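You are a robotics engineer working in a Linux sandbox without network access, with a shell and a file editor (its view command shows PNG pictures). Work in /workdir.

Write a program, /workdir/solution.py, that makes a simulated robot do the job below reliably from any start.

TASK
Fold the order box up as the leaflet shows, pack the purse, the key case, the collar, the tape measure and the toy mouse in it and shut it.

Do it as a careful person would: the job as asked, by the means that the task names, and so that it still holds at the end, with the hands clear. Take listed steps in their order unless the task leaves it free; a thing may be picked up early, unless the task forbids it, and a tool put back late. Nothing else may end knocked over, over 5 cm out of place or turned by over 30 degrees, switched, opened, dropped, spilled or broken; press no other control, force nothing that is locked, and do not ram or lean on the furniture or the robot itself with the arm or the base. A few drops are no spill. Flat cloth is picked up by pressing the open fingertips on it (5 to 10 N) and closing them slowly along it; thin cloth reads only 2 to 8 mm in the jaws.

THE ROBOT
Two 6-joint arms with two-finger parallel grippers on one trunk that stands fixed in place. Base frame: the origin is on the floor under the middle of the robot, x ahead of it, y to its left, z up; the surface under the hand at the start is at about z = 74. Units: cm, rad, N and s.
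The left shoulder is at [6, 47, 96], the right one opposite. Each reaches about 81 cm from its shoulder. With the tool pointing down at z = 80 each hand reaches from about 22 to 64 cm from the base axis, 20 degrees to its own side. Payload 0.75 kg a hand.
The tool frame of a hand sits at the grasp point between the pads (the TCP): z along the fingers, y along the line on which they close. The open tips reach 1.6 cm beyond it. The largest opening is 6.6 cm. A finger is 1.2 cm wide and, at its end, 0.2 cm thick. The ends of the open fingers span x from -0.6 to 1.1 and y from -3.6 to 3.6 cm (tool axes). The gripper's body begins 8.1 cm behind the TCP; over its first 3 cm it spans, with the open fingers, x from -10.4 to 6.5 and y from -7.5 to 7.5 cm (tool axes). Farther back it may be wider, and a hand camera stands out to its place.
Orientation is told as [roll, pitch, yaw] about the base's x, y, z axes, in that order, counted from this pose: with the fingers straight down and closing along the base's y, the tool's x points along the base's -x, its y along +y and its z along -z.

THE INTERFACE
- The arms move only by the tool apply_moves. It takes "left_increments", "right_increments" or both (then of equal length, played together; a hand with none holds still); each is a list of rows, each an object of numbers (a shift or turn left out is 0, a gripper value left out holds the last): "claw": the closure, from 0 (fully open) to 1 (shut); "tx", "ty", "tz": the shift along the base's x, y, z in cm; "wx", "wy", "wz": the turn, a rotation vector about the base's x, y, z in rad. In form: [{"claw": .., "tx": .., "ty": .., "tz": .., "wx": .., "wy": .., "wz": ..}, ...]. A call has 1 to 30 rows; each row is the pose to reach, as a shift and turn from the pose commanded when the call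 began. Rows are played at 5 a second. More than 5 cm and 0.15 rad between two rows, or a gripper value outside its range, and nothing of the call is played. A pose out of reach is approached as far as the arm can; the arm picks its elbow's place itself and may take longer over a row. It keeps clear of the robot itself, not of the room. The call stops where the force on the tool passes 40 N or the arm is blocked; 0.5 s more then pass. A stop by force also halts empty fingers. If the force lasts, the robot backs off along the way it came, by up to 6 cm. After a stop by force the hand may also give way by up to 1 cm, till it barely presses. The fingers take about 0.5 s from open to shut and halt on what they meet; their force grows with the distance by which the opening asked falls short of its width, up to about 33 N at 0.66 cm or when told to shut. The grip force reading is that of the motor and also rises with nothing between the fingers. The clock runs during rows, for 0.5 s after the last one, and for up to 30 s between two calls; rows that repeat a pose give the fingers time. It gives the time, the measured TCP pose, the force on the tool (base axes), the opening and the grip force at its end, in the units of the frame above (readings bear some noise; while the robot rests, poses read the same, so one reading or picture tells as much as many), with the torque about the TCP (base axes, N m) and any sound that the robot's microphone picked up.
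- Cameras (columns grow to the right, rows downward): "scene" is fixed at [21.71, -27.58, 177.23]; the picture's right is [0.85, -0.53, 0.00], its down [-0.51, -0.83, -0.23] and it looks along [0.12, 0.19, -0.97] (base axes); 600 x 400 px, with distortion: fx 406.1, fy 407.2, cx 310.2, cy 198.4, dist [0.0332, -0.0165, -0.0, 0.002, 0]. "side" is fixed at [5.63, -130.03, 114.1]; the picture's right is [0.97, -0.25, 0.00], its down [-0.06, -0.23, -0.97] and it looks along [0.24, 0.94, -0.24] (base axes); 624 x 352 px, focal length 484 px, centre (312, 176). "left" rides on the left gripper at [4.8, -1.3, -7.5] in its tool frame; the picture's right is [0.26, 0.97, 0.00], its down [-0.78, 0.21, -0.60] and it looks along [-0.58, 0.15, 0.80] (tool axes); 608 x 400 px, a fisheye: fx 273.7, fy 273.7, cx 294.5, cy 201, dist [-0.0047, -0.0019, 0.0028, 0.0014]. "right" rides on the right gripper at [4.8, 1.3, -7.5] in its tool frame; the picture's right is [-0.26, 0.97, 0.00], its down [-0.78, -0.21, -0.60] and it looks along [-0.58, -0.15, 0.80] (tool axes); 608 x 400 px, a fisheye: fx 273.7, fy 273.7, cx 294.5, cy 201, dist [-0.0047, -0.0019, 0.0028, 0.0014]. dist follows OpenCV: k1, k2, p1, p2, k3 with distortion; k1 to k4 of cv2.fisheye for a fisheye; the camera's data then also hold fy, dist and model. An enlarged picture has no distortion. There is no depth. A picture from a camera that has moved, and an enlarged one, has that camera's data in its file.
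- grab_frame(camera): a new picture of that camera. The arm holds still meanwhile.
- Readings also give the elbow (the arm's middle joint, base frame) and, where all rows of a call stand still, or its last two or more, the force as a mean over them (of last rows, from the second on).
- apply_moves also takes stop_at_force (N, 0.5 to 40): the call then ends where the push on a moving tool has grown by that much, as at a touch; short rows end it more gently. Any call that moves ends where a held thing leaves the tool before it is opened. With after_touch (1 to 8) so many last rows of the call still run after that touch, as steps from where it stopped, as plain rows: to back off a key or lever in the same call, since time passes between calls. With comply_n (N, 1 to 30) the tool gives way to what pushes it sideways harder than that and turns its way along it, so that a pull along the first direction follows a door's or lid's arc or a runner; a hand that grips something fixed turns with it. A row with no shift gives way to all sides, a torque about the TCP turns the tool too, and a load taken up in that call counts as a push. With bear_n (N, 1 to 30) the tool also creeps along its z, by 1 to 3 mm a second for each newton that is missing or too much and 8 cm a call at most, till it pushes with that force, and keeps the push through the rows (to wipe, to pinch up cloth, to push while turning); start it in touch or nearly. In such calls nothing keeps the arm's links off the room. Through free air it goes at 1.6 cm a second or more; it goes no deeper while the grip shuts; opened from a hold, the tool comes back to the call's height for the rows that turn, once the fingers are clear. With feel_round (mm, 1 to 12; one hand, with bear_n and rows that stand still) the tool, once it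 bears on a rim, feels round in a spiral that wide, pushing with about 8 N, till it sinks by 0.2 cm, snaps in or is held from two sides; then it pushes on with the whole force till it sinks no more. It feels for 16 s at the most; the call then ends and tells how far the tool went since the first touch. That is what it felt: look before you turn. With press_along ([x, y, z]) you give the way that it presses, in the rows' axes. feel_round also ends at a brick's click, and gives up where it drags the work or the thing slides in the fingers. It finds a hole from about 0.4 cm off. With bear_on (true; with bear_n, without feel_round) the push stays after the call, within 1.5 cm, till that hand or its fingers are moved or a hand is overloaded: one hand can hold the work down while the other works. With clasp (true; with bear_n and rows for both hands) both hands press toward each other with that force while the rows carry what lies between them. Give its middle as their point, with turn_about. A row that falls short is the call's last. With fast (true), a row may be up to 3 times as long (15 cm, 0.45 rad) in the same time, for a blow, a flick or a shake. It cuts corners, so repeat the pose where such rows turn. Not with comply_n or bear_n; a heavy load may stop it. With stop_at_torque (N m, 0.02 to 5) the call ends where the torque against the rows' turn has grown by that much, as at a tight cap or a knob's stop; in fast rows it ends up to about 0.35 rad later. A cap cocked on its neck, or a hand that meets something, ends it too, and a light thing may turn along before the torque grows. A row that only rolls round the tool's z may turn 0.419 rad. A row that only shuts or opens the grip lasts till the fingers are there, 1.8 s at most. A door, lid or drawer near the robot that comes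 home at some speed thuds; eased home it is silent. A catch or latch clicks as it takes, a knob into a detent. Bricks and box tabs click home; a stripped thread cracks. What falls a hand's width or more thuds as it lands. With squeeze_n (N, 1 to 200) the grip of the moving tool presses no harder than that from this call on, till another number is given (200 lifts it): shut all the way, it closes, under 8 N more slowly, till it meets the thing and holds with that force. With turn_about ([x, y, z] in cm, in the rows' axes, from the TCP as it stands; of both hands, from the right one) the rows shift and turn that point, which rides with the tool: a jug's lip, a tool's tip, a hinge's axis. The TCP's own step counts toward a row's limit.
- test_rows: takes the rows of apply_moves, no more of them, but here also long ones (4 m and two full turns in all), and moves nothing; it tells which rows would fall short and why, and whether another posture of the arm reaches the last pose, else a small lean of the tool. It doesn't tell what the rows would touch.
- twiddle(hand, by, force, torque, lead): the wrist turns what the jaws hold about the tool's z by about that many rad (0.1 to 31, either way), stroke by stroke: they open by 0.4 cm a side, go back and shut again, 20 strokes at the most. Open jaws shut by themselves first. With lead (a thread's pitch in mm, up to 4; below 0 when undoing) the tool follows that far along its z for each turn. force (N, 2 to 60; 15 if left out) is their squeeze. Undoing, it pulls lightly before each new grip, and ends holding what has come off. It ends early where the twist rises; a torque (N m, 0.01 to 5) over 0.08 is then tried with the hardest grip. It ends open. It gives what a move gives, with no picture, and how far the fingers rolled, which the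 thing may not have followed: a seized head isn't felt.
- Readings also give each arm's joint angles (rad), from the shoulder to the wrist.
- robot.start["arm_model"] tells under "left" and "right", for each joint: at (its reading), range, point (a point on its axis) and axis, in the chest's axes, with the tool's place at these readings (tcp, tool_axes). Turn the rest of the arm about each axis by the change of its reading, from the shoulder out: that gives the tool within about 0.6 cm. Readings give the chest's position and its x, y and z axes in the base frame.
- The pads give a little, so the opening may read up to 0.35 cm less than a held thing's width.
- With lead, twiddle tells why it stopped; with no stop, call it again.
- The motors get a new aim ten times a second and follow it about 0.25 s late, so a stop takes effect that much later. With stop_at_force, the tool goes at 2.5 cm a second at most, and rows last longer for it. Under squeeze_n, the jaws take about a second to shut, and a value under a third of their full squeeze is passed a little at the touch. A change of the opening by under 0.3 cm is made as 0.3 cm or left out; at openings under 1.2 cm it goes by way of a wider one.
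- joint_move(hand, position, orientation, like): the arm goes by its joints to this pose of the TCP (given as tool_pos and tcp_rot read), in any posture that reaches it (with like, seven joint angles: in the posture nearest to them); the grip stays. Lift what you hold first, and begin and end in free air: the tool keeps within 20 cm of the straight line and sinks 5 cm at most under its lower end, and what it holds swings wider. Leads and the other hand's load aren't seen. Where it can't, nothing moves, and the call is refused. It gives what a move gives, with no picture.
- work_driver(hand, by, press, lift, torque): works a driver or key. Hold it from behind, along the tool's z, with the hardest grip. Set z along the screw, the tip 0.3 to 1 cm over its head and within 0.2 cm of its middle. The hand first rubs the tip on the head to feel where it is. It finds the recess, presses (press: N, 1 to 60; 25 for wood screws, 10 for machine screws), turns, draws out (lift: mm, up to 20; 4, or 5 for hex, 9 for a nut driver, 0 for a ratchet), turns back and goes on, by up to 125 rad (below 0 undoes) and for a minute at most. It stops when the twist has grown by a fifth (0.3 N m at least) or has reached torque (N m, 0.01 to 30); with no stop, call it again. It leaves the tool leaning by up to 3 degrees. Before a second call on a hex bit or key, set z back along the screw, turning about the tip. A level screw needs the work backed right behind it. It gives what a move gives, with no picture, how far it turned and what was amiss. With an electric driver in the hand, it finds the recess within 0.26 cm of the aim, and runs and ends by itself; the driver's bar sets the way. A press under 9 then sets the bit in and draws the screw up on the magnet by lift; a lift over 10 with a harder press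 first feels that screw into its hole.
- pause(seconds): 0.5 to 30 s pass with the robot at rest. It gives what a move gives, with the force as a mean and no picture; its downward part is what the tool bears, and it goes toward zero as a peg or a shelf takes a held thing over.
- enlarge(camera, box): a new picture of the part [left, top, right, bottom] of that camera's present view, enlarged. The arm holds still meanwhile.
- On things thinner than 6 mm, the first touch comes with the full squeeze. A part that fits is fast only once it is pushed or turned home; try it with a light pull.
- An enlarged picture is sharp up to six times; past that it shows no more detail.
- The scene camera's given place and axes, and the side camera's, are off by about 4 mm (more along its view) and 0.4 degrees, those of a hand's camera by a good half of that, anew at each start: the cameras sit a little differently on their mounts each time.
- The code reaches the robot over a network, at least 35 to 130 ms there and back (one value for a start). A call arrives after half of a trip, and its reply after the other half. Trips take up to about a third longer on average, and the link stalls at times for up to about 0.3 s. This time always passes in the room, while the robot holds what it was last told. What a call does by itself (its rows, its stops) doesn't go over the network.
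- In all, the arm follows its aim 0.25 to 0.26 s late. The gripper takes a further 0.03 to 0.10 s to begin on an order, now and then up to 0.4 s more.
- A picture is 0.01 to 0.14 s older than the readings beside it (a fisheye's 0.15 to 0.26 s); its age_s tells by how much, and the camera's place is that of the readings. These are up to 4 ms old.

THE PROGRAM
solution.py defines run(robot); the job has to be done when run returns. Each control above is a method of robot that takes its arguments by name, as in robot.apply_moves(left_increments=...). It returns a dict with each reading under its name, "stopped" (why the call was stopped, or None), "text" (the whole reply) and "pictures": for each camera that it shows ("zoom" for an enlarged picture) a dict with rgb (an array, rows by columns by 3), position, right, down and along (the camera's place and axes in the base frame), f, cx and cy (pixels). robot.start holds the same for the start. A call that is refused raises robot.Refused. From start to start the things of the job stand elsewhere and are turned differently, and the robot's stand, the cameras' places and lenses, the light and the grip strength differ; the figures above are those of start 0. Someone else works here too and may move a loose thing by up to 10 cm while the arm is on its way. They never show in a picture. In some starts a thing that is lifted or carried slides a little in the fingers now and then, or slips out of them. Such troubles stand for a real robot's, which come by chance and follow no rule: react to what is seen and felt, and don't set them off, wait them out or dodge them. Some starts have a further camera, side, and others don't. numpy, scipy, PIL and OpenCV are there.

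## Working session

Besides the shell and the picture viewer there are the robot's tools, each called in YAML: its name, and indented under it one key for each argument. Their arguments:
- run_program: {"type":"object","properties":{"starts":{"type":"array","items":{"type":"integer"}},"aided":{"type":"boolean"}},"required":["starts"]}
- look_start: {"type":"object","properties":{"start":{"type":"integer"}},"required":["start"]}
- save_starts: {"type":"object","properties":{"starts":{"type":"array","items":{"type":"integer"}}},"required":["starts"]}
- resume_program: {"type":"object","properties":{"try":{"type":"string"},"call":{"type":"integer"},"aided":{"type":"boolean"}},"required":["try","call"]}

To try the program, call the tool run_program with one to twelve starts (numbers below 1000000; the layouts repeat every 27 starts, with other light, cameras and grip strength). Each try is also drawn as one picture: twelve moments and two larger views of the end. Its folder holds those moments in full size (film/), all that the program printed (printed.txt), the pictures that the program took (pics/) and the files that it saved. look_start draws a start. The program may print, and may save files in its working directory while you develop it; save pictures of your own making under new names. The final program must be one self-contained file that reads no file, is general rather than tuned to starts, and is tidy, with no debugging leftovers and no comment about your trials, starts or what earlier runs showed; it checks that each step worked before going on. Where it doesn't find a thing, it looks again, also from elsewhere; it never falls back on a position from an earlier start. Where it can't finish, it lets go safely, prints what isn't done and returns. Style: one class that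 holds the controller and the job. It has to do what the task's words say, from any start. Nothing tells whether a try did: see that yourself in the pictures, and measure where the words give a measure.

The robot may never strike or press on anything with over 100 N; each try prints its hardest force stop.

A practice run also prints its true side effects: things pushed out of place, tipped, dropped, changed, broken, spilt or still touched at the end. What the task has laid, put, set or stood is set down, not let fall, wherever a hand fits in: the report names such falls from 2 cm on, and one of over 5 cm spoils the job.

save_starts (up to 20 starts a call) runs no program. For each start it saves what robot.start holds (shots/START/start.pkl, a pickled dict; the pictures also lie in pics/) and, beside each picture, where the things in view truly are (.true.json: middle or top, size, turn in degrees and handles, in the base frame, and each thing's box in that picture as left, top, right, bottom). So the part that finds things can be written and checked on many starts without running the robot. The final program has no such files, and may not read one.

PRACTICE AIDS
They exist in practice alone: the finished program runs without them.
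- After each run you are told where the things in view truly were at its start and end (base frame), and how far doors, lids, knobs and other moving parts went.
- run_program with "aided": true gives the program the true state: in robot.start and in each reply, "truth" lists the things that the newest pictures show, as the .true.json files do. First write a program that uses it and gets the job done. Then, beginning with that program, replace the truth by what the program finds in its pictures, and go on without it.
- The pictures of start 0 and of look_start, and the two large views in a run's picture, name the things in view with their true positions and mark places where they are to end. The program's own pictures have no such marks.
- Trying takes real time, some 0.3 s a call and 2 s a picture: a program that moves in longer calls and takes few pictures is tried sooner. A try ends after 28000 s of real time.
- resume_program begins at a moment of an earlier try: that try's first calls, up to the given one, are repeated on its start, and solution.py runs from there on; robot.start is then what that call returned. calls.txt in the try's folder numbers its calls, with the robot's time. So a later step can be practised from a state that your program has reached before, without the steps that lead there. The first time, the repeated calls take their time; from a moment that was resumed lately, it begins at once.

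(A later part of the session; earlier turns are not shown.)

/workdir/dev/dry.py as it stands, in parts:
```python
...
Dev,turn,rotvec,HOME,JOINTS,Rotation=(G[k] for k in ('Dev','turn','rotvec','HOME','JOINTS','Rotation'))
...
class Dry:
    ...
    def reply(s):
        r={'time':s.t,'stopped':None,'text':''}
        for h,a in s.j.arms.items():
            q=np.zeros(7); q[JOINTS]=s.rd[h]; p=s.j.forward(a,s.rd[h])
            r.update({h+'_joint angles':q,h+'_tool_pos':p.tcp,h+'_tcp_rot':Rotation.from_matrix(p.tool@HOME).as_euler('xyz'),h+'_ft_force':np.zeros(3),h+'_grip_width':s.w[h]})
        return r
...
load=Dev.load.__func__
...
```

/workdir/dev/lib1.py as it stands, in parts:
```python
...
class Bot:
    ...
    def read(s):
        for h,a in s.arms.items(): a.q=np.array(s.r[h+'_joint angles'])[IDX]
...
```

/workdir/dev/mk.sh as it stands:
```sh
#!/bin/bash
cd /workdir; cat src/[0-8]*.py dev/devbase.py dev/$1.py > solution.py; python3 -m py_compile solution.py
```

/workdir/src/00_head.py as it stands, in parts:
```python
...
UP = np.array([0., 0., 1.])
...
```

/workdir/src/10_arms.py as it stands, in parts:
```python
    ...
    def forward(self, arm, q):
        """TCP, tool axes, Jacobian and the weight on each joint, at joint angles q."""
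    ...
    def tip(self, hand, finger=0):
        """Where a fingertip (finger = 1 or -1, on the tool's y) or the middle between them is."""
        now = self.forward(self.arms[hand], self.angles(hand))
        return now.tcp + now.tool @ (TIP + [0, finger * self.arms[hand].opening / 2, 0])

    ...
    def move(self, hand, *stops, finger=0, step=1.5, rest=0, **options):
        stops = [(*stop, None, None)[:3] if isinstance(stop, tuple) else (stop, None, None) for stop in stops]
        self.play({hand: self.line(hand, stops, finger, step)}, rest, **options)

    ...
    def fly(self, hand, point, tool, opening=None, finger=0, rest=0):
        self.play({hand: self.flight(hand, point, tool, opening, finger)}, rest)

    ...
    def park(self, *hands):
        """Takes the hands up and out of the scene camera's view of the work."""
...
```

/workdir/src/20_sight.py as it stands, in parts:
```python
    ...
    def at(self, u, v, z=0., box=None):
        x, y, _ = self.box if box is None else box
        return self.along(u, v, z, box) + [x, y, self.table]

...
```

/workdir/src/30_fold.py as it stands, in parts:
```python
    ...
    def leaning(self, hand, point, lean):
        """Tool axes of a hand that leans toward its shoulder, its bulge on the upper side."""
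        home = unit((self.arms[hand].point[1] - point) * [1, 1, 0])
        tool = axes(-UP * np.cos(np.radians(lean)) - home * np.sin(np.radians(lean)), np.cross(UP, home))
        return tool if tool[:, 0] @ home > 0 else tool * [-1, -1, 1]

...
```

resume_program:
  try: "023_start4"
  call: 42
  aided: true

```text
start 4: the program crashed; ended at 114 s after 18 calls; force stops 1, the hardest at 40 N; side effects: order box is still touched; picture: runs/024_start4/film.png
truly, at the start (base frame, cm): order box middle [42.6, -7.2, 74.1], turned 177.0 degrees; purse middle [69.6, 16.9, 74.9], turned -94.0 degrees; order box inside top [42.6, -7.3, 74.2], turned 177.0 degrees; key case middle [57.1, 29.5, 74.9], turned 137.0 degrees; collar middle [30.9, 17.4, 74.8], turned 144.0 degrees; tape measure middle [48.4, 18.5, 74.8], turned -140.0 degrees; toy mouse middle [58.8, 14.4, 74.9], turned -17.0 degrees; brass paw type middle [33.8, 30.0, 75.1], turned -90.0 degrees; brass e type middle [41.8, 30.0, 75.1], turned -90.0 degrees; brass h type middle [33.8, 35.5, 75.1], turned -90.0 degrees; brass s type middle [49.8, 30.0, 75.1], turned -90.0 degrees; order box right side middle [30.8, -6.6, 74.1], turned to 0.0 degrees (shut 90.0, open 0.0); thumb nut middle [33.8, 44.0, 74.8], turned -90.0 degrees; order box right front ear middle [31.4, 4.5, 74.1], turned to -0.0 degrees (shut 90.0, open 0.0); order box front wall middle [43.2, 4.0, 74.1], turned to -0.0 degrees (shut 90.0, open 0.0); order box wall top middle [43.3, 6.9, 74.1], turned to -0.0 degrees (shut 90.0, open 0.0)
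truly, at the end (base frame, cm): order box middle [39.8, -8.5, 74.1], turned -177.0 degrees; purse middle [69.6, 16.9, 74.9], turned -94.0 degrees; order box inside top [39.8, -8.6, 74.2], turned -177.0 degrees; key case middle [57.1, 29.5, 74.9], turned 137.0 degrees; collar middle [30.9, 17.4, 74.8], turned 144.0 degrees; tape measure middle [48.4, 18.5, 74.8], turned -140.0 degrees; toy mouse middle [58.8, 14.4, 74.9], turned -17.0 degrees; order box right lid wing middle [30.2, -31.4, 74.1], turned to 0.3 degrees (shut 90.0, open 0.0); order box back wall middle [40.4, -19.6, 74.1], turned to 0.0 degrees (shut 90.0, open 0.0); order box right back ear middle [28.7, -20.2, 74.1], turned to 0.2 degrees (shut 90.0, open 0.0); order box lid middle [41.1, -30.4, 74.1], turned to -0.0 degrees (shut 90.0, open 0.0); order box left side middle [51.6, -7.8, 74.1], turned to 0.3 degrees (shut 90.0, open 0.0); order box right side middle [28.0, -9.1, 74.1], turned to 0.3 degrees (shut 90.0, open 0.0); order box front wall middle [39.2, 2.7, 74.1], turned to 0.2 degrees (shut 90.0, open 0.0); order box lid flap middle [41.6, -39.5, 76.2], turned to 64.8 degrees (shut 90.0, open 0.0); order box left back ear middle [52.2, -18.9, 74.1], turned to 0.1 degrees (shut 90.0, open 0.0)
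truly, parts that move: order box right side turns from 90 (shut) to 0 (open) degrees: 0 at the start, 0 to 0.3 on the way, 0.3 at the end; order box right front ear turns from 90 (shut) to 0 (open) degrees: -0 at the start, -0 to 0.1 on the way, 0.1 at the end; order box front wall turns from 90 (shut) to 0 (open) degrees: -0 at the start, -0 to 0.2 on the way, 0.2 at the end; order box wall top turns from 90 (shut) to 0 (open) degrees: -0 at the start, -0 to 0.9 on the way, 0.1 at the end; order box lid flap turns from 90 (shut) to 0 (open) degrees: 0 at the start, 0 to 115.9 on the way, 64.8 at the end; order box lid turns from 90 (shut) to 0 (open) degrees: 0 at the start, -0.1 to 6.4 on the way, -0 at the end; order box inner wall turns from 90 (shut) to 0 (open) degrees: -0 at the start, -0 to -0 on the way, 0 at the end; order box back wall turns from 90 (shut) to 0 (open) degrees: -0 at the start, -0.1 to 0.1 on the way, 0 at the end
hold l tip [ 0.02 -0.47  0.52] err [ 0.02 -0.47  1.05] F [-10.4  15.8  12. ] w 0.0
refit True [ 0.14 -0.41 -0.01]
flap
  in r tip [  0.24 -35.03   0.12] err [ 0.24 -1.23  0.42] F [-7.3 -9.3  6.1] w 6.59
  radius 4.71 of 4.6
  lifted [39.9, -10.2, 74.1] 3 0 {'wall top': 1, 'lid': 6}
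  over [39.8, -8.4, 74.1] 3 0 {'wall top': 1, 'lid flap': 110}
  free [39.8, -8.4, 74.1] 3 0 {'wall top': 1, 'lid flap': 65}
refit True [ 0.06  2.36 -0.61]
near wing
NOTE 60 ['stops so far: 1, the hardest at 40 N', 'stopped in row 7 (right hand): the force on the tool passed its limit at 40 N (the readings are from after the stop); the commanded pose is now the measured one']
Traceback (most recent call last):
  File "solution.py", line 625, in run
    print('near wing'); j.fold_over('right',(-8.8,-21),(-1,0),(0,-1),4.65,push=.6,angle=160); refit()
                        ~~~~~~~~~~~^^^^^^^^^^^^^^^^^^^^^^^^^^^^^^^^^^^^^^^^^^^^^^^^^^^^^^^^^
  File "solution.py", line 562, in fold_over
    self.move(hand, polar(width + .8, 0) - .5 * UP, polar(width - push, 0) - .5 * UP, finger=finger, step=.5)
    ~~~~~~~~~^^^^^^^^^^^^^^^^^^^^^^^^^^^^^^^^^^^^^^^^^^^^^^^^^^^^^^^^^^^^^^^^^^^^^^^^^^^^^^^^^^^^^^^^^^^^^^^^
  File "solution.py", line 265, in move
    self.play({hand: self.line(hand, stops, finger, step)}, rest, **options)
    ~~~~~~~~~^^^^^^^^^^^^^^^^^^^^^^^^^^^^^^^^^^^^^^^^^^^^^^^^^^^^^^^^^^^^^^^
  File "solution.py", line 261, in play
    raise Trouble(f'a move was stopped: {self.reply["stopped"] or "out of reach"}')
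<run_path>.Trouble: a move was stopped: stopped in row 7 (right hand): the force on the tool passed its limit at 40 N (the readings are from after the stop); the commanded pose is now the measured one
```

```bash
cd /workdir; cat > dev/x3.py <<'EOF'
def run(robot):
    j=Dev.load(robot,'023_start4','s'); at=j.at; log=[]; rng=np.random.default_rng(0)
    def note(h):
        a=j.arms[h]; log.append((h,a.command.copy(),a.read.copy(),a.way.copy(),np.r_[j.reply[h+'_ft_force'],j.reply[h+'_torque']],j.forward(a,a.read),j.tip(h)[2]))
    for h,spots in (('right',[(-5,-25,5),(5,-20,5),(0,0,10),(8,3,25)]),('left',[(0,17,5),(-5,5,20),(3,0,32)])):
        for u,v,lean in spots:
            T=j.leaning(h,at(u,v),lean) if h=='left' else turn(-1.2*UP)@j.leaning(h,at(u,v),0)*[-1,-1,1] if lean<20 else j.leaning(h,at(u,v),lean)
            j.fly(h,at(u,v,7),T,0,rest=1); note(h)
            for k in range(7):
                j.move(h,(at(u,v,5)+rng.uniform(-1.5,1.5,3),turn(rng.uniform(-.05,.05,3))@T),rest=1); note(h)
            j.move(h,(at(u,v,1),T))
            for z in (.4,.2,0,-.2): j.move(h,at(u,v,z),rest=1); note(h)
            j.move(h,at(u,v,7),rest=1); note(h)
        j.park(h)
    pickle.dump(log,open('k.pkl','wb'))
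EOF
dev/mk.sh x3; sed -i "s/h+'_ft_force':np.zeros(3),/h+'_ft_force':np.zeros(3),h+'_torque':np.zeros(3),/" dev/dry.py; python3 dev/dry.py 2>&1| tail -5
```

```text
dry end t= 154.4
```

resume_program:
  try: "023_start4"
  call: 42

```text
start 4: the program ran to its end; ended at 234 s after 102 calls; force stops 0; side effects: none; picture: runs/025_start4/film.png
truly, at the start (base frame, cm): order box middle [42.6, -7.2, 74.1], turned 177.0 degrees; purse middle [69.6, 16.9, 74.9], turned -94.0 degrees; order box inside top [42.6, -7.3, 74.2], turned 177.0 degrees; key case middle [57.1, 29.5, 74.9], turned 137.0 degrees; collar middle [30.9, 17.4, 74.8], turned 144.0 degrees; tape measure middle [48.4, 18.5, 74.8], turned -140.0 degrees; toy mouse middle [58.8, 14.4, 74.9], turned -17.0 degrees; brass paw type middle [33.8, 30.0, 75.1], turned -90.0 degrees; brass e type middle [41.8, 30.0, 75.1], turned -90.0 degrees; brass h type middle [33.8, 35.5, 75.1], turned -90.0 degrees; brass s type middle [49.8, 30.0, 75.1], turned -90.0 degrees; order box right side middle [30.8, -6.6, 74.1], turned to 0.0 degrees (shut 90.0, open 0.0); thumb nut middle [33.8, 44.0, 74.8], turned -90.0 degrees; order box right front ear middle [31.4, 4.5, 74.1], turned to -0.0 degrees (shut 90.0, open 0.0); order box front wall middle [43.2, 4.0, 74.1], turned to -0.0 degrees (shut 90.0, open 0.0); order box wall top middle [43.3, 6.9, 74.1], turned to -0.0 degrees (shut 90.0, open 0.0)
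truly, at the end (base frame, cm): order box middle [40.1, -10.6, 74.1], turned -176.0 degrees; purse middle [69.6, 16.9, 74.9], turned -94.0 degrees; order box inside top [40.1, -10.7, 74.2], turned -176.0 degrees; key case middle [57.1, 29.5, 74.9], turned 137.0 degrees; collar middle [30.9, 17.4, 74.8], turned 144.0 degrees; tape measure middle [48.4, 18.5, 74.8], turned -140.0 degrees; toy mouse middle [58.8, 14.4, 74.9], turned -17.0 degrees; oil bottle middle [27.3, -63.3, 77.9], turned -90.0 degrees; thumb nut middle [33.8, 44.0, 74.8], turned -90.0 degrees; end stop middle [33.8, 53.2, 74.7], turned -90.0 degrees; brass h type middle [33.8, 35.5, 75.1], turned -90.0 degrees; brass paw type middle [33.8, 30.0, 75.1], turned -90.0 degrees; dubbin tin middle [27.3, -70.5, 75.4], turned -90.0 degrees; order box lid flap middle [42.1, -42.9, 74.1], turned to 0.2 degrees (shut 90.0, open 0.0); order box right lid wing middle [30.6, -33.6, 74.1], turned to 0.3 degrees (shut 90.0, open 0.0); type holder middle [47.8, 49.5, 76.0], turned -90.0 degrees
truly, parts that move: order box right side turns from 90 (shut) to 0 (open) degrees: 0 at the start, 0 to 0 on the way, 0 at the end; order box right front ear turns from 90 (shut) to 0 (open) degrees: -0 at the start, -0 to 0.1 on the way, 0.1 at the end; order box front wall turns from 90 (shut) to 0 (open) degrees: -0 at the start, -0 to -0 on the way, 0 at the end; order box wall top turns from 90 (shut) to 0 (open) degrees: -0 at the start, -0 to 0.9 on the way, -0 at the end; order box lid flap turns from 90 (shut) to 0 (open) degrees: 0.2 at the start, 0.2 to 0.2 on the way, 0.2 at the end; order box right lid wing turns from 90 (shut) to 0 (open) degrees: 0.3 at the start, 0.3 to 0.3 on the way, 0.3 at the end; order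 box lid turns from 90 (shut) to 0 (open) degrees: 0 at the start, 0 to 0.1 on the way, 0 at the end; order box back wall turns from 90 (shut) to 0 (open) degrees: -0 at the start, -0.1 to -0 on the way, 0 at the end
```

```bash
cd /workdir; ls; ls src dev runs; wc -l src/* dev/*.py; cat src/00_head.py src/10_arms.py
```

```text
__pycache__
dev
k.pkl
pics
runs
shots
solution.py
src
start0
dev:
blank.png
devbase.py
dry.py
e1.py
e2.py
e3.py
e4.py
e5.py
e6.py
e7.py
fit0.py
fit1.py
kin.py
kin2.py
kinc.py
lay.py
lib0.py
lib1.py
m0.png
m1.png
m2.png
mk.sh
mont.py
util.py
v.png
x1.py
x2.py
x3.py

runs:
003_start25
004_start25
005_start25
006_start25
006_start4
007_start25
007_start4
008_start25
009_start23
010_start23
011_start23
012_start23
013_start23
014_start23
015_start23
016_start23
017_start23
018_start22
018_start4
019_start23
019_start4
020_start4
021_start4
022_start4
023_start4
024_start4
025_start4

src:
00_head.py
10_arms.py
20_sight.py
30_fold.py
  122 src/00_head.py
  178 src/10_arms.py
  205 src/20_sight.py
   69 src/30_fold.py
   44 dev/devbase.py
   58 dev/dry.py
   28 dev/e1.py
   26 dev/e2.py
   22 dev/e3.py
   11 dev/e4.py
   20 dev/e5.py
   19 dev/e6.py
   23 dev/e7.py
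   62 dev/fit0.py
   20 dev/fit1.py
   55 dev/kin.py
   38 dev/kin2.py
   20 dev/kinc.py
   20 dev/lay.py
   63 dev/lib0.py
  138 dev/lib1.py
   23 dev/mont.py
   20 dev/util.py
   13 dev/x1.py
   12 dev/x2.py
   15 dev/x3.py
 1324 total
"""Folds the order box, packs the five goods in it and shuts it.

Units are cm, rad and s.  The box frame (u, v, z) has its origin under the middle of the base
panel, u across the box, v toward the front wall and z up from the table.
"""
from types import SimpleNamespace

import cv2
import numpy as np
from scipy.ndimage import map_coordinates
from scipy.optimize import least_squares
from scipy.spatial.transform import Rotation

HANDS = ('left', 'right')
UP = np.array([0., 0., 1.])
HOME = np.diag([-1., 1., -1.])      # tool axes at roll = pitch = yaw = 0
JOINTS = [0, 1, 3, 4, 5, 6]         # the third reading belongs to no joint
OPEN = 6.6
TIP = np.array([0.25, 0., 1.6])     # middle between the fingertips, in tool axes
CARD = 0.15

# Cut edges of the flat blank (u >= 0), from the inner wall to the tuck flap.
OUTLINE = (
    ((0, 19.69), (3.2, 19.69)),
    ((3.6, 19.89), (6.6, 19.89)),
    ((6.9, 19.69), (8.58, 19.69), (8.9, 14.3)),
    ((9.5, 14.29), (13.38, 14.29), (14.39, 12.25), (14.39, 8.5)),
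    ((14.53, 8.2), (14.53, -8.15)),
    ((14.38, -8.4), (14.38, -12.08), (13.35, -14.09), (9.5, -14.09)),
    ((9.75, -14.58), (10.57, -15.1), (11.58, -16.18), (12.55, -17.67), (13.46, -19.5), (13.45, -27.73),
     (8.9, -29.55)),
    ((8.3, -30.15), (7.1, -34.7), (0, -34.7)),
)

# An arm's errors: zero, play and sag of each joint, then shift and turn of its camera's mount.
ERROR_MEAN = np.r_[np.zeros(12), np.radians([0, .2, .5, 0, 0, 0]), np.zeros(6)]
ERROR_SPREAD = np.r_[np.radians([1, 1, 1, 2.5, 1.5, 2.5]), np.radians([.08, .08, .08, .15, .1, .25]),
                     np.radians([.01, .6, 1, 1, 1, .01]), [.15] * 3, [.004] * 3]


class Trouble(Exception):
    """A step did not work out."""


def unit(v):
    return np.asarray(v, float) / np.linalg.norm(v)


def turn(rotvec):
    return cv2.Rodrigues(np.asarray(rotvec, float))[0]


def rotvec(matrix):
    return Rotation.from_matrix(matrix).as_rotvec()


def axes(fingers, closing):
    """Tool axes with the fingers along one direction, closing as nearly as can be along another."""
    z = unit(fingers)
    y = unit(closing - z * (z @ closing))
    return np.c_[np.cross(y, z), y, z]


def heading(degrees):
    return np.array([np.cos(np.radians(degrees)), np.sin(np.radians(degrees)), 0.])


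def project(cam, points):
    x, y, z = np.moveaxis((points - cam.position) @ cam.axes, -1, 0)
    k = cam.dist
    if cam.model == 'fisheye':
        r = np.hypot(x, y) + 1e-12
        t = np.minimum(np.arctan2(r, z), 1.5)
        gain = t * (1 + k[0] * t ** 2 + k[1] * t ** 4 + k[2] * t ** 6 + k[3] * t ** 8) / r
        x, y = x * gain, y * gain
    else:
        x, y = x / np.maximum(z, 1e-3), y / np.maximum(z, 1e-3)
        if k is not None:
            r = np.minimum(x * x + y * y, 2)
            gain = 1 + k[0] * r + k[1] * r ** 2 + k[4] * r ** 3
            x, y = (x * gain + 2 * k[2] * x * y + k[3] * (r + 2 * x * x),
                    y * gain + 2 * k[3] * x * y + k[2] * (r + 2 * y * y))
    return np.stack([cam.cx + cam.fx * x, cam.cy + cam.fy * y], -1)


def nudged(cam, change):
    """The camera shifted by change[:3] and turned by change[3:]."""
    return SimpleNamespace(**{**vars(cam), 'position': cam.position + change[:3],
                              'axes': turn(change[3:]) @ cam.axes})


def sample(image, pixels):
    """The picture's colours at these places; black beyond its border."""
    return np.stack([map_coordinates(image[..., k], [pixels[..., 1], pixels[..., 0]], order=1)
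                     for k in range(3)], -1)


class BoxJob:
    """The controller of the two arms and the job that they do."""

    def __init__(self, robot):
        self.robot = robot
        self.reply = robot.start
        self.table = 74.
        self.box = None                 # x, y and yaw of the base panel
        self.scene_error = np.zeros(6)
        self.scene = self.camera(robot.start['pictures']['scene'])
        self.views = []                 # pictures of the flat blank, for the calibration
        self.places = []                # where the blank lay in them
        self.arms = {}
        for hand in HANDS:
            model = robot.start['arm_model'][hand]
            chest = np.array(robot.start['chest position'], float)
            axis = np.array(model['axis'], float)[JOINTS]
            self.arms[hand] = SimpleNamespace(
                at=np.array(model['at'])[JOINTS], limits=np.array(model['range'])[JOINTS],
                point=np.array(model['point'])[JOINTS] + chest, axis=axis / np.linalg.norm(axis, axis=1)[:, None],
                tcp=np.array(model['tcp']) + chest,
                tool=Rotation.from_matrix(np.array(model['tool_axes']).T).as_matrix(),
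                error=ERROR_MEAN.copy(), way=np.ones(6), opening=OPEN)
        self.take(robot.start)

    # ---------------------------------------------------------------- arms

    def take(self, reply):
        self.reply = reply
        for hand, arm in self.arms.items():
            arm.read = np.array(reply[hand + '_joint angles'])[JOINTS]

    def forward(self, arm, q):
        """TCP, tool axes, Jacobian and the weight on each joint, at joint angles q."""
        rot, shift, points, ways = np.eye(3), np.zeros(3), [], []
        for point, axis, angle in zip(arm.point, arm.axis, q - arm.at):
            points.append(rot @ point + shift)
            ways.append(rot @ axis)
            step = turn(ways[-1] * angle)
            rot, shift = step @ rot, step @ (shift - points[-1]) + points[-1]
        tcp, points, ways = rot @ arm.tcp + shift, np.array(points), np.array(ways)
        weight = np.zeros(6)
        for mass, centre, carriers in ((.35, points[2], 2), (.65, points[4], 3), (.25, tcp, 5)):
            weight[:carriers] -= mass * np.cross(ways, centre - points)[:carriers, 2] / 100
        return SimpleNamespace(tcp=tcp, tool=rot @ arm.tool, points=points, weight=weight,
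                               jacobian=np.vstack([np.cross(ways, tcp - points).T, ways.T]))

    def inverse(self, arm, tcp, tool, q):
        """Joint angles near q for this pose, or None."""
        q, scale = np.array(q, float), np.array([1, 1, 1, 30, 30, 30.])
        for _ in range(50):
            now = self.forward(arm, q)
            miss = np.r_[tcp - now.tcp, rotvec(tool @ now.tool.T)] * scale
            if np.abs(miss).max() < 2e-3:
                break
            jac = now.jacobian * scale[:, None]
            step = np.linalg.solve(jac.T @ jac + .3 * np.eye(6), jac.T @ miss)
            q += step * min(1, .3 / np.abs(step).max())
        inside = (q > arm.limits[:, 0] + .03).all() and (q < arm.limits[:, 1] - .03).all()
        return q if inside and np.abs(miss).max() < .05 and q[2] > .3 else None

    def posture(self, hand, tcp, tool):
        """The joint angles, with the elbow up and the forearm unrolled, for a pose; or None."""
        arm = self.arms[hand]
        was, out = arm.point[4] - arm.point[1], tcp - 20 * tool[:, 2] - arm.point[1]
        waist = arm.at[0] + arm.axis[0, 2] * np.arctan2(np.cross(was, out)[2], was[:2] @ out[:2])
        q = np.array([waist, .4, 1.4, 0, 1.2, 0])
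        pose = self.forward(arm, q)
        q[5] = np.clip(rotvec(tool @ pose.tool.T) @ pose.jacobian[3:, 5], -2.9, 2.9)
        q = self.inverse(arm, tcp, tool, q)
        return q if q is not None and abs(q[3]) < 1.75 and q[4] > .15 else None

    @staticmethod
    def deviation(error, way, weight):
        """How far the joints truly stand from their readings."""
        return error[:6] + error[6:12] * way + error[12:18] * weight

    @staticmethod
    def lag(way, weight):
        """How far the joints' readings come to rest from their aim, by friction and weight."""
        forth = np.array([-3, -4 + 16 * weight[1], -2, -4, -4, -3])
        back = np.array([3, 5 + 75 * weight[1], 14, 4, 4, 3])
        return np.where(way > 0, forth, back) / 1000

    def angles(self, hand):
        arm = self.arms[hand]
        return arm.read + self.deviation(arm.error, arm.way, self.forward(arm, arm.read).weight)

    def tip(self, hand, finger=0):
        """Where a fingertip (finger = 1 or -1, on the tool's y) or the middle between them is."""
        now = self.forward(self.arms[hand], self.angles(hand))
        return now.tcp + now.tool @ (TIP + [0, finger * self.arms[hand].opening / 2, 0])

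    def aim(self, hand, finger=0):
        """Where it has been sent."""
        arm = self.arms[hand]
        return arm.goal[0] + arm.goal[1] @ (TIP + [0, finger * arm.opening / 2, 0])

    def synchronise(self, hand, rise=1.):
        """Rises a little by a move to an absolute pose, so that the commanded pose is known."""
        arm = self.arms[hand]
        now = self.forward(arm, arm.read)
        place = now.tcp + rise * UP
        self.take(self.robot.joint_move(hand=hand, position=place.tolist(),
                                        orientation=Rotation.from_matrix(now.tool @ HOME).as_euler('xyz').tolist()))
        arm.command = self.inverse(arm, place, now.tool, arm.read)
        if arm.command is None:
            arm.command = arm.read.copy()
        arm.origin = place, now.tool
        now = self.forward(arm, self.angles(hand))
        arm.goal = now.tcp, now.tool

    def line(self, hand, stops, finger=0, step=1.5):
        """Poses along straight lines through stops of (fingertip, tool axes, opening); None keeps one."""
        arm = self.arms[hand]
        point, tool, opening, poses = self.aim(hand, finger), arm.goal[1], arm.opening, []
        for stop in stops:
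            to, to_tool, to_opening = (old if new is None else new for old, new in zip((point, tool, opening), stop))
            swing = rotvec(to_tool @ tool.T)
            count = int(max(np.linalg.norm(to - point) / step, np.linalg.norm(swing) / .08,
                            abs(to_opening - opening) / (2 * step))) + 1
            for share in np.arange(1, count + 1) / count:
                rot, width = turn(swing * share) @ tool, opening + (to_opening - opening) * share
                poses.append((point + (to - point) * share - rot @ (TIP + [0, finger * width / 2, 0]), rot, width))
            point, tool, opening = to, to_tool, to_opening
        return poses

    def commands(self, hand, poses):
        """The joint aims that bring the hand truly along these poses."""
        arm = self.arms[hand]
        q = self.angles(hand)
        last, way, command, plan = q.copy(), arm.way, arm.command, []
        for tcp, tool, opening in poses:
            q = self.inverse(arm, tcp, tool, q)
            if q is None:
                raise Trouble(f'the {hand} hand does not reach {tcp.round(1)}')
            moving = np.abs(q - last) > .0015
            new_way = np.where(moving, np.sign(q - last), way)
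            weight = self.forward(arm, q).weight
            offset = self.deviation(arm.error, new_way, weight) + self.lag(new_way, weight)
            if not plan and (new_way != way)[1:3].any():     # take up the friction before setting off
                plan.append((np.where(new_way != way, last - offset, command), arm.opening))
            way, command, last = new_way, np.where(moving, q - offset, command), np.where(moving, q, last)
            plan.append((command, opening))
        return plan, way

    def play(self, paths, rest=0, **options):
        """Moves the hands together along their poses and rests there for so many rows."""
        plans = {hand: self.commands(hand, poses) for hand, poses in paths.items()}
        count = max(len(plan) for plan, _ in plans.values()) + rest
        for first in range(0, count, 30):
            rows = {}
            for hand, (plan, way) in plans.items():
                arm, rows[hand + '_increments'] = self.arms[hand], []
                for index in range(first, min(first + 30, count)):
                    arm.command, opening = plan[min(index, len(plan) - 1)]
                    pose = self.forward(arm, arm.command)
                    row = np.r_[pose.tcp - arm.origin[0], rotvec(pose.tool @ arm.origin[1].T), 1 - opening / OPEN]
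                    rows[hand + '_increments'].append(
                        dict(zip(('tx', 'ty', 'tz', 'wx', 'wy', 'wz', 'claw'), row.round(6).tolist())))
                arm.origin, arm.opening, arm.way, arm.goal = (pose.tcp, pose.tool), opening, way, paths[hand][-1][:2]
            self.take(self.robot.apply_moves(**rows, **options))
            if self.reply['stopped'] or 'reach' in self.reply['text']:
                raise Trouble(f'a move was stopped: {self.reply["stopped"] or "out of reach"}')

    def move(self, hand, *stops, finger=0, step=1.5, rest=0, **options):
        stops = [(*stop, None, None)[:3] if isinstance(stop, tuple) else (stop, None, None) for stop in stops]
        self.play({hand: self.line(hand, stops, finger, step)}, rest, **options)

    def flight(self, hand, point, tool, opening=None, finger=0):
        """Poses of a flight through free air: the wrist unwinds, the fingertips keep to a line."""
        arm = self.arms[hand]
        opening = arm.opening if opening is None else opening
        tcp = point - tool @ (TIP + [0, finger * opening / 2, 0])
        start, end = self.angles(hand), self.posture(hand, tcp, tool)
        if end is None:
            raise Trouble(f'the {hand} hand does not reach {tcp.round(1)}')
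        begin = self.forward(arm, start).tcp
        speeds = [self.forward(arm, start + (end - start) * share).jacobian @ (end - start) for share in (0, .5, 1)]
        count = int(max(max(np.linalg.norm(s[:3]) / 4, np.linalg.norm(s[3:]) / .125) for s in speeds)) + 2
        poses = []
        for share in np.arange(1, count + 1) / count:
            pose = self.forward(arm, start + (end - start) * share)
            floor = begin[2] + (tcp[2] - begin[2]) * share
            poses.append((pose.tcp + max(0, floor - pose.tcp[2]) * UP, pose.tool,
                          arm.opening + (opening - arm.opening) * share))
        return poses

    def fly(self, hand, point, tool, opening=None, finger=0, rest=0):
        self.play({hand: self.flight(hand, point, tool, opening, finger)}, rest)

    def wait(self, seconds):
        self.take(self.robot.pause(seconds=seconds))

    def park(self, *hands):
        """Takes the hands up and out of the scene camera's view of the work."""
        low = {hand: self.line(hand, [(self.tip(hand) + (self.table + 16 - self.tip(hand)[2]) * UP, None, None)], step=3)
               for hand in hands if self.tip(hand)[2] < self.table + 14}
        if low:
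            self.play(low)
        spots = {'left': (np.array([26., 46, self.table + 27]), 0), 'right': (np.array([26., -52, self.table + 27]), 0)}
        self.play({hand: self.flight(hand, spots[hand][0], HOME) for hand in hands}, rest=1)
```

```bash
cd /workdir; cat src/20_sight.py src/30_fold.py
```

```text
    # ---------------------------------------------------------------- cameras

    @staticmethod
    def camera(picture):
        return SimpleNamespace(
            image=cv2.GaussianBlur(np.asarray(picture['rgb'], np.float32), (0, 0), .6),
            position=np.array(picture['position'], float),
            axes=np.array([picture['right'], picture['down'], picture['along']], float).T,
            fx=picture['f'], fy=picture.get('fy', picture['f']), cx=picture['cx'], cy=picture['cy'],
            dist=picture.get('dist'), model=picture.get('model'))

    def overhead(self, centre=None, radius=None):
        """A picture of the scene camera, enlarged about a point if one is given."""
        if centre is None:
            picture = self.robot.grab_frame(camera='scene')['pictures']['scene']
        else:
            size = np.array(self.scene.image.shape[1::-1], float)
            half = size * min(.5, self.scene.fx * radius / np.linalg.norm(centre - self.scene.position) / size[1])
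            middle = np.clip(project(self.scene, centre), half, size - half)
            box = np.r_[middle - half, middle + half].round().astype(int).tolist()
            picture = self.robot.enlarge(camera='scene', box=box)['pictures']['zoom']
        cam = self.camera(picture)
        cam.given = cam.position, cam.axes
        return nudged(cam, self.scene_error)

    def snap(self, hand):
        """A picture of a hand's camera, placed where that camera truly is."""
        arm, reply = self.arms[hand], self.reply
        cam = self.camera(self.robot.grab_frame(camera=hand)['pictures'][hand])
        tool = Rotation.from_euler('xyz', reply[hand + '_tcp_rot']).as_matrix() @ HOME
        cam.mount = tool.T @ (cam.position - reply[hand + '_tool_pos']), tool.T @ cam.axes
        cam.hand, cam.read, cam.way = hand, arm.read.copy(), arm.way.copy()
        cam.weight = self.forward(arm, arm.read).weight
        cam.position, cam.axes = self.mounted(cam, arm.error)
        return cam

    def mounted(self, cam, error):
        pose = self.forward(self.arms[cam.hand], cam.read + self.deviation(error, cam.way, cam.weight))
        return pose.tcp + pose.tool @ (cam.mount[0] + error[18:21]), pose.tool @ turn(error[21:]) @ cam.mount[1]

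    # ---------------------------------------------------------------- the blank

    def at(self, u, v, z=0., box=None):
        x, y, _ = self.box if box is None else box
        return self.along(u, v, z, box) + [x, y, self.table]

    def along(self, u, v, z=0., box=None):
        yaw = (self.box if box is None else box)[2]
        return np.stack(np.broadcast_arrays(u, v, z), -1) @ turn(yaw * UP).T

    def local(self, point):
        return (point - self.at(0, 0)) @ turn(self.box[2] * UP)

    @staticmethod
    def rim(runs=OUTLINE):
        """Points on the blank's cut edges and their outward normals."""
        points, normals = [], []
        for run in runs:
            for a, b in zip(np.array(run), np.array(run)[1:]):
                d = unit(b - a)
                for t in np.arange(.35, np.linalg.norm(b - a) - .3, .5):
                    for mirror in ([1, 1], [-1, 1]):
                        points.append((a + d * t) * mirror)
                        normals.append(np.array([-d[1], d[0]]) * mirror)
        return np.array(points), np.array(normals)

    @staticmethod
    def shape(margin=0.):
        half = np.array([point for run in OUTLINE for point in run], float)
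        half += margin * np.sign(half - [0, 0])
        return np.r_[half, half[::-1] * [-1, 1]]

    @staticmethod
    def edges(cam, points, normals, reach):
        """Seeks the card's edge up to reach pixels from these points: found, pixel and direction."""
        pixels = project(cam, points)
        run = project(cam, points + .1 * np.cross(normals, UP)) - pixels
        out = run[:, ::-1] * [1, -1] / (np.linalg.norm(run, axis=1)[:, None] + 1e-9)
        out *= np.sign(((project(cam, points + .1 * normals) - pixels) * out).sum(1))[:, None]
        steps = np.arange(-reach - 3, reach + 3.01, .5)
        colour = sample(cam.image, pixels[:, None] + steps[:, None] * out[:, None]) + 5
        red, blue = colour[..., 0], colour[..., 2]
        drop = blue[:, 4:-8] - blue[:, 8:-4]
        pale = np.log(blue / red)
        card = (pale[:, :-12] - pale[:, 12:] > .15) & (blue[:, :-12] > 80) & (red[:, 12:] > .45 * red[:, :-12])
        score, rows = np.where(card, drop, 0), np.arange(len(points))
        best = np.clip(score.argmax(1), 1, drop.shape[1] - 2)
        before, peak, after = (drop[rows, best + k] for k in (-1, 0, 1))
        found = (score[rows, best] > 10) & (peak >= before) & (peak >= after)
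        offset = steps[6:-6][best] + .25 * (before - after) / np.minimum(before - 2 * peak + after, -1e-3)
        return found, pixels + offset[:, None] * out, out

    def register(self, cam, reaches):
        """Places the camera so that the flat blank fits its picture; None if it does not."""
        flat, normals = self.rim()
        points, normals = self.at(*flat.T, CARD), self.along(*normals.T)
        change = np.zeros(6)
        for reach in reaches:
            found, pixels, out = self.edges(nudged(cam, change), points, normals, reach)
            if found.sum() < 40:
                return None
            fit = least_squares(
                lambda x: np.r_[((project(nudged(cam, x), points[found]) - pixels[found]) * out[found]).sum(1),
                                .3 * x[:3], 3 * x[3:]], change, loss='cauchy', f_scale=max(reach / 6, .3))
            change = fit.x
        if (np.abs(fit.fun[:-6]) < .5).sum() < max(40, .7 * found.sum()):
            return None
        placed = nudged(cam, change)
        spread = np.linalg.inv(fit.jac.T @ fit.jac) * .3 ** 2
        return SimpleNamespace(position=self.local(placed.position), axes=turn(-self.box[2] * UP) @ placed.axes,
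                               spread=spread)

    def locate(self, cam, runs=OUTLINE, reaches=(12, 6, 3), least=40):
        """Fits the box's place to those of its cut edges that lie flat; True if they were seen."""
        flat, normals = self.rim(runs)
        box = self.box.copy()
        for reach in reaches:
            found, pixels, out = self.edges(cam, self.at(*flat.T, CARD, box), self.along(*normals.T, 0, box), reach)
            if found.sum() < least:
                return False
            fit = least_squares(
                lambda x: np.r_[((project(cam, self.at(*flat[found].T, CARD, x)) - pixels[found]) * out[found]).sum(1),
                                (x - self.box) * [.3, .3, 5]], box, loss='cauchy', f_scale=max(reach / 6, .4))
            box = fit.x
        if (np.abs(fit.fun[:-3]) < 1).sum() < max(least, .6 * found.sum()):
            return False
        self.box = box
        return True

    def plan_view(self, cam, scale, height=0.):
        """The picture as seen from straight above; rows run along x from 10, columns along y from -75."""
        x, y = np.meshgrid(np.arange(10, 85, 1 / scale), np.arange(-75, 55, 1 / scale), indexing='ij')
        return sample(cam.image, project(cam, np.stack([x, y, np.full_like(x, self.table + height)], -1)))

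    def find_blank(self):
        """Finds the flat blank anywhere on the table."""
        for _ in range(3):
            cam, scale = self.overhead(), 2
            view = self.plan_view(cam, scale) + 5
            pale, bright = np.log(view[..., 2] / view[..., 0]), view[..., 1]
            lit = bright > .55 * np.percentile(bright, 90)
            level = np.percentile(pale[lit], [20, 85]).mean()
            card = np.where(lit & (pale > level), 1, -1).astype(np.float32)
            card = cv2.copyMakeBorder(card, 80, 80, 80, 80, cv2.BORDER_CONSTANT, value=-1)
            best = (-np.inf,)
            for yaw in np.radians(np.arange(-180, 180, 3)):
                corners = self.along(*self.shape().T, 0, (0, 0, yaw))[:, 1::-1] * scale + 80
                inside = cv2.fillPoly(np.zeros((161, 161), np.uint8), [corners.round().astype(np.int32)], 1)
                ring = cv2.dilate(inside, np.ones((11, 11))) - inside
                score = cv2.matchTemplate(card, (inside / inside.sum() - ring / ring.sum()).astype(np.float32),
                                          cv2.TM_CCORR)
                row, column = np.unravel_index(score.argmax(), score.shape)
                best = max(best, (score.max(), 10 + row / scale, -75 + column / scale, yaw))
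            self.box = np.array(best[1:])
            if self.locate(cam, reaches=(8, 4, 2), least=100):
                return
            self.park(*HANDS)
        raise Trouble('the flat box is not to be seen')

    def survey(self, views):
        """Looks at the flat blank from these (hand, fingertip, tool axes) and fits the arms' errors."""
        self.places.append(self.box.copy())
        place = len(self.places) - 1
        cam = self.overhead(self.at(0, -7), 32)
        seen = self.register(cam, (10, 5, 2))
        if seen:
            self.views.append((None, place, cam.given, seen))
        for hand, point, tool in views:
            self.fly(hand, point, tool, OPEN, rest=2)
            cam = self.snap(hand)
            seen = self.register(cam, (35, 20, 10, 4, 2))
            if seen:
                cam.image = None
                self.views.append((hand, place, cam, seen))
        self.calibrate()

    def calibrate(self):
        """Fits the arms' errors, the scene camera's and the blank's places to all views of the blank."""
        floor = np.diag([.04] * 3 + [.002] * 3) ** 2
        weights = [np.linalg.cholesky(np.linalg.inv(seen.spread + (floor if hand else floor / 100))).T
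                   for hand, _, _, seen in self.views]

        def misses(x):
            errors, scene, places = dict(zip(HANDS, x[:48].reshape(2, 24))), x[48:54], x[55:].reshape(-1, 3)
            out = [(errors[hand] - ERROR_MEAN) / ERROR_SPREAD for hand in HANDS]
            out += [scene / ([.5] * 3 + [.007] * 3), [(x[54] - 74) / .3], (places - self.places).ravel() / 5]
            for (hand, place, cam, seen), weight in zip(self.views, weights):
                position, rot = self.mounted(cam, errors[hand]) if hand else (cam[0] + scene[:3], turn(scene[3:]) @ cam[1])
                frame = turn(places[place, 2] * UP)
                out.append(weight @ np.r_[frame @ seen.position + [*places[place, :2], x[54]] - position,
                                          rotvec(frame @ seen.axes @ rot.T)])
            return np.concatenate(out)

        start = np.r_[self.arms['left'].error, self.arms['right'].error, self.scene_error, self.table,
                      np.ravel(self.places)]
        fit = least_squares(misses, start, loss='soft_l1', f_scale=2, x_scale='jac', max_nfev=12)
        self.arms['left'].error, self.arms['right'].error = fit.x[:24], fit.x[24:48]
        self.scene_error, self.table = fit.x[48:54], fit.x[54]
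        self.places = list(fit.x[55:].reshape(-1, 3))
        self.box = self.places[-1].copy()
        self.misfit = fit.fun[55 + 3 * len(self.places):].reshape(-1, 6)
        for hand, arm in self.arms.items():
            now = self.forward(arm, self.angles(hand))
            arm.goal = now.tcp, now.tool

    # ---------------------------------------------------------------- folding

    def stance(self, side, toward, tilt=0., lean=0., skew=0., bulge=1):
        """Tool axes for a pair of fingers, and which of them stands on the given side (box axes).

        tilt lowers that finger, lean lays the hand over toward the second direction, skew turns it
        about the upright; the hand's bulge points that way too (1) or the other way (-1).
        """
        tilt, lean, skew = np.radians([tilt, lean, skew])
        side, toward = self.along(*side), self.along(*toward)
        out, over = side * np.cos(skew) + toward * np.sin(skew), toward * np.cos(skew) - side * np.sin(skew)
        back = (UP * np.cos(tilt) + out * np.sin(tilt)) * np.cos(lean) + over * np.sin(lean)
        tool = axes(-back, out * np.cos(tilt) - UP * np.sin(tilt))
        return (tool, 1) if tool[:, 0] @ toward * bulge < 0 else (tool * [-1, -1, 1], -1)

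    def leaning(self, hand, point, lean):
        """Tool axes of a hand that leans toward its shoulder, its bulge on the upper side."""
        home = unit((self.arms[hand].point[1] - point) * [1, 1, 0])
        tool = axes(-UP * np.cos(np.radians(lean)) - home * np.sin(np.radians(lean)), np.cross(UP, home))
        return tool if tool[:, 0] @ home > 0 else tool * [-1, -1, 1]

    def shift_blank(self, place):
        """Slides the flat blank to a place, a fingertip of each hand pressing on it."""
        spots = {'left': (0, 11), 'right': (0, -20)}
        tools = {hand: self.leaning(hand, self.at(*spots[hand]), 25 if hand == 'left' else 10) for hand in HANDS}
        self.play({hand: self.flight(hand, self.at(*spots[hand], 7), tools[hand], 0) for hand in HANDS})
        for height, step in ((1, 2.5), (-.9, .5)):
            self.play({hand: self.line(hand, [(self.at(*spots[hand], height), None, None)], step=step) for hand in HANDS})
        count = int(max(np.linalg.norm(self.at(u, v, 0, place) - self.at(u, v)) for u, v in spots.values()) / .8) + 1
        between = [self.box + (place - self.box) * share for share in np.arange(1, count + 1) / count]
        self.play({hand: [pose for box in between
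                          for pose in self.line(hand, [(self.at(*spots[hand], -.9, box), None, None)], step=99)]
                   for hand in HANDS})
        self.box = np.array(place, float)
        self.play({hand: self.line(hand, [(self.at(*spots[hand], height), None, None) for height in (1, 8)], step=1.5)
                   for hand in HANDS})

    def hold(self, hand, u, v, lean=28., bulge=-1, force=1.):
        """Presses the base panel on the table with shut fingers, leaning toward the hand's own side."""
        tool, _ = self.stance((1, 0), (0, 1 if hand == 'left' else -1), lean=lean, bulge=bulge)
        touch = CARD + .6 * np.sin(np.radians(lean))
        self.fly(hand, self.at(u, v, 9), tool, 0)
        self.move(hand, self.at(u, v, touch + .8), step=3)
        self.move(hand, self.at(u, v, touch - force), step=.6)

    def fold_over(self, hand, hinge, side, toward, width, slide=0., push=.9, angle=150, dwell=4., lean=12.):
        """Catches a flat panel by its cut edge, lifts it and lays it over, so that it stays standing."""
        tool, finger = self.stance(side, toward, tilt=4, lean=lean, skew=8)
        hinge, side, toward = self.at(*hinge, CARD / 2), self.along(*side), self.along(*toward)
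        low = .6 * np.sin(np.radians(lean)) * UP

        def polar(radius, degrees, shift=0.):
            return hinge + low + shift * toward + radius * (side * np.cos(np.radians(degrees)) + UP * np.sin(np.radians(degrees)))

        self.fly(hand, polar(width + .8, 0) + 8 * UP, tool, OPEN, finger)
        self.move(hand, polar(width + .8, 0) + UP, finger=finger, step=3)
        self.move(hand, polar(width + .8, 0) - .5 * UP, polar(width - push, 0) - .5 * UP, finger=finger, step=.5)
        self.show(hand, '  in', finger)
        self.move(hand, *(polar(width - push, degrees) for degrees in (0, 10, 20, 30, 40)), finger=finger, step=.5)
        print('  radius', np.linalg.norm(np.cross(self.tip(hand, finger) - hinge - low, toward)).round(2), 'of', width)
        self.see('  lifted', hinge, half=9)
        reach = width - 1.4
        self.move(hand, polar(width - push, 55), polar(reach, 80, slide / 2), polar(reach, 105, slide),
                  polar(reach, 130, slide), polar(reach, angle, slide), finger=finger, step=1)
        self.see('  over', hinge, half=9)
        self.wait(dwell)
        self.move(hand, polar(reach, 120, slide), polar(width + 1.5, 100, slide), polar(width + 3, 90, slide), finger=finger, step=1.5)
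        self.see('  free', hinge, half=9)
```

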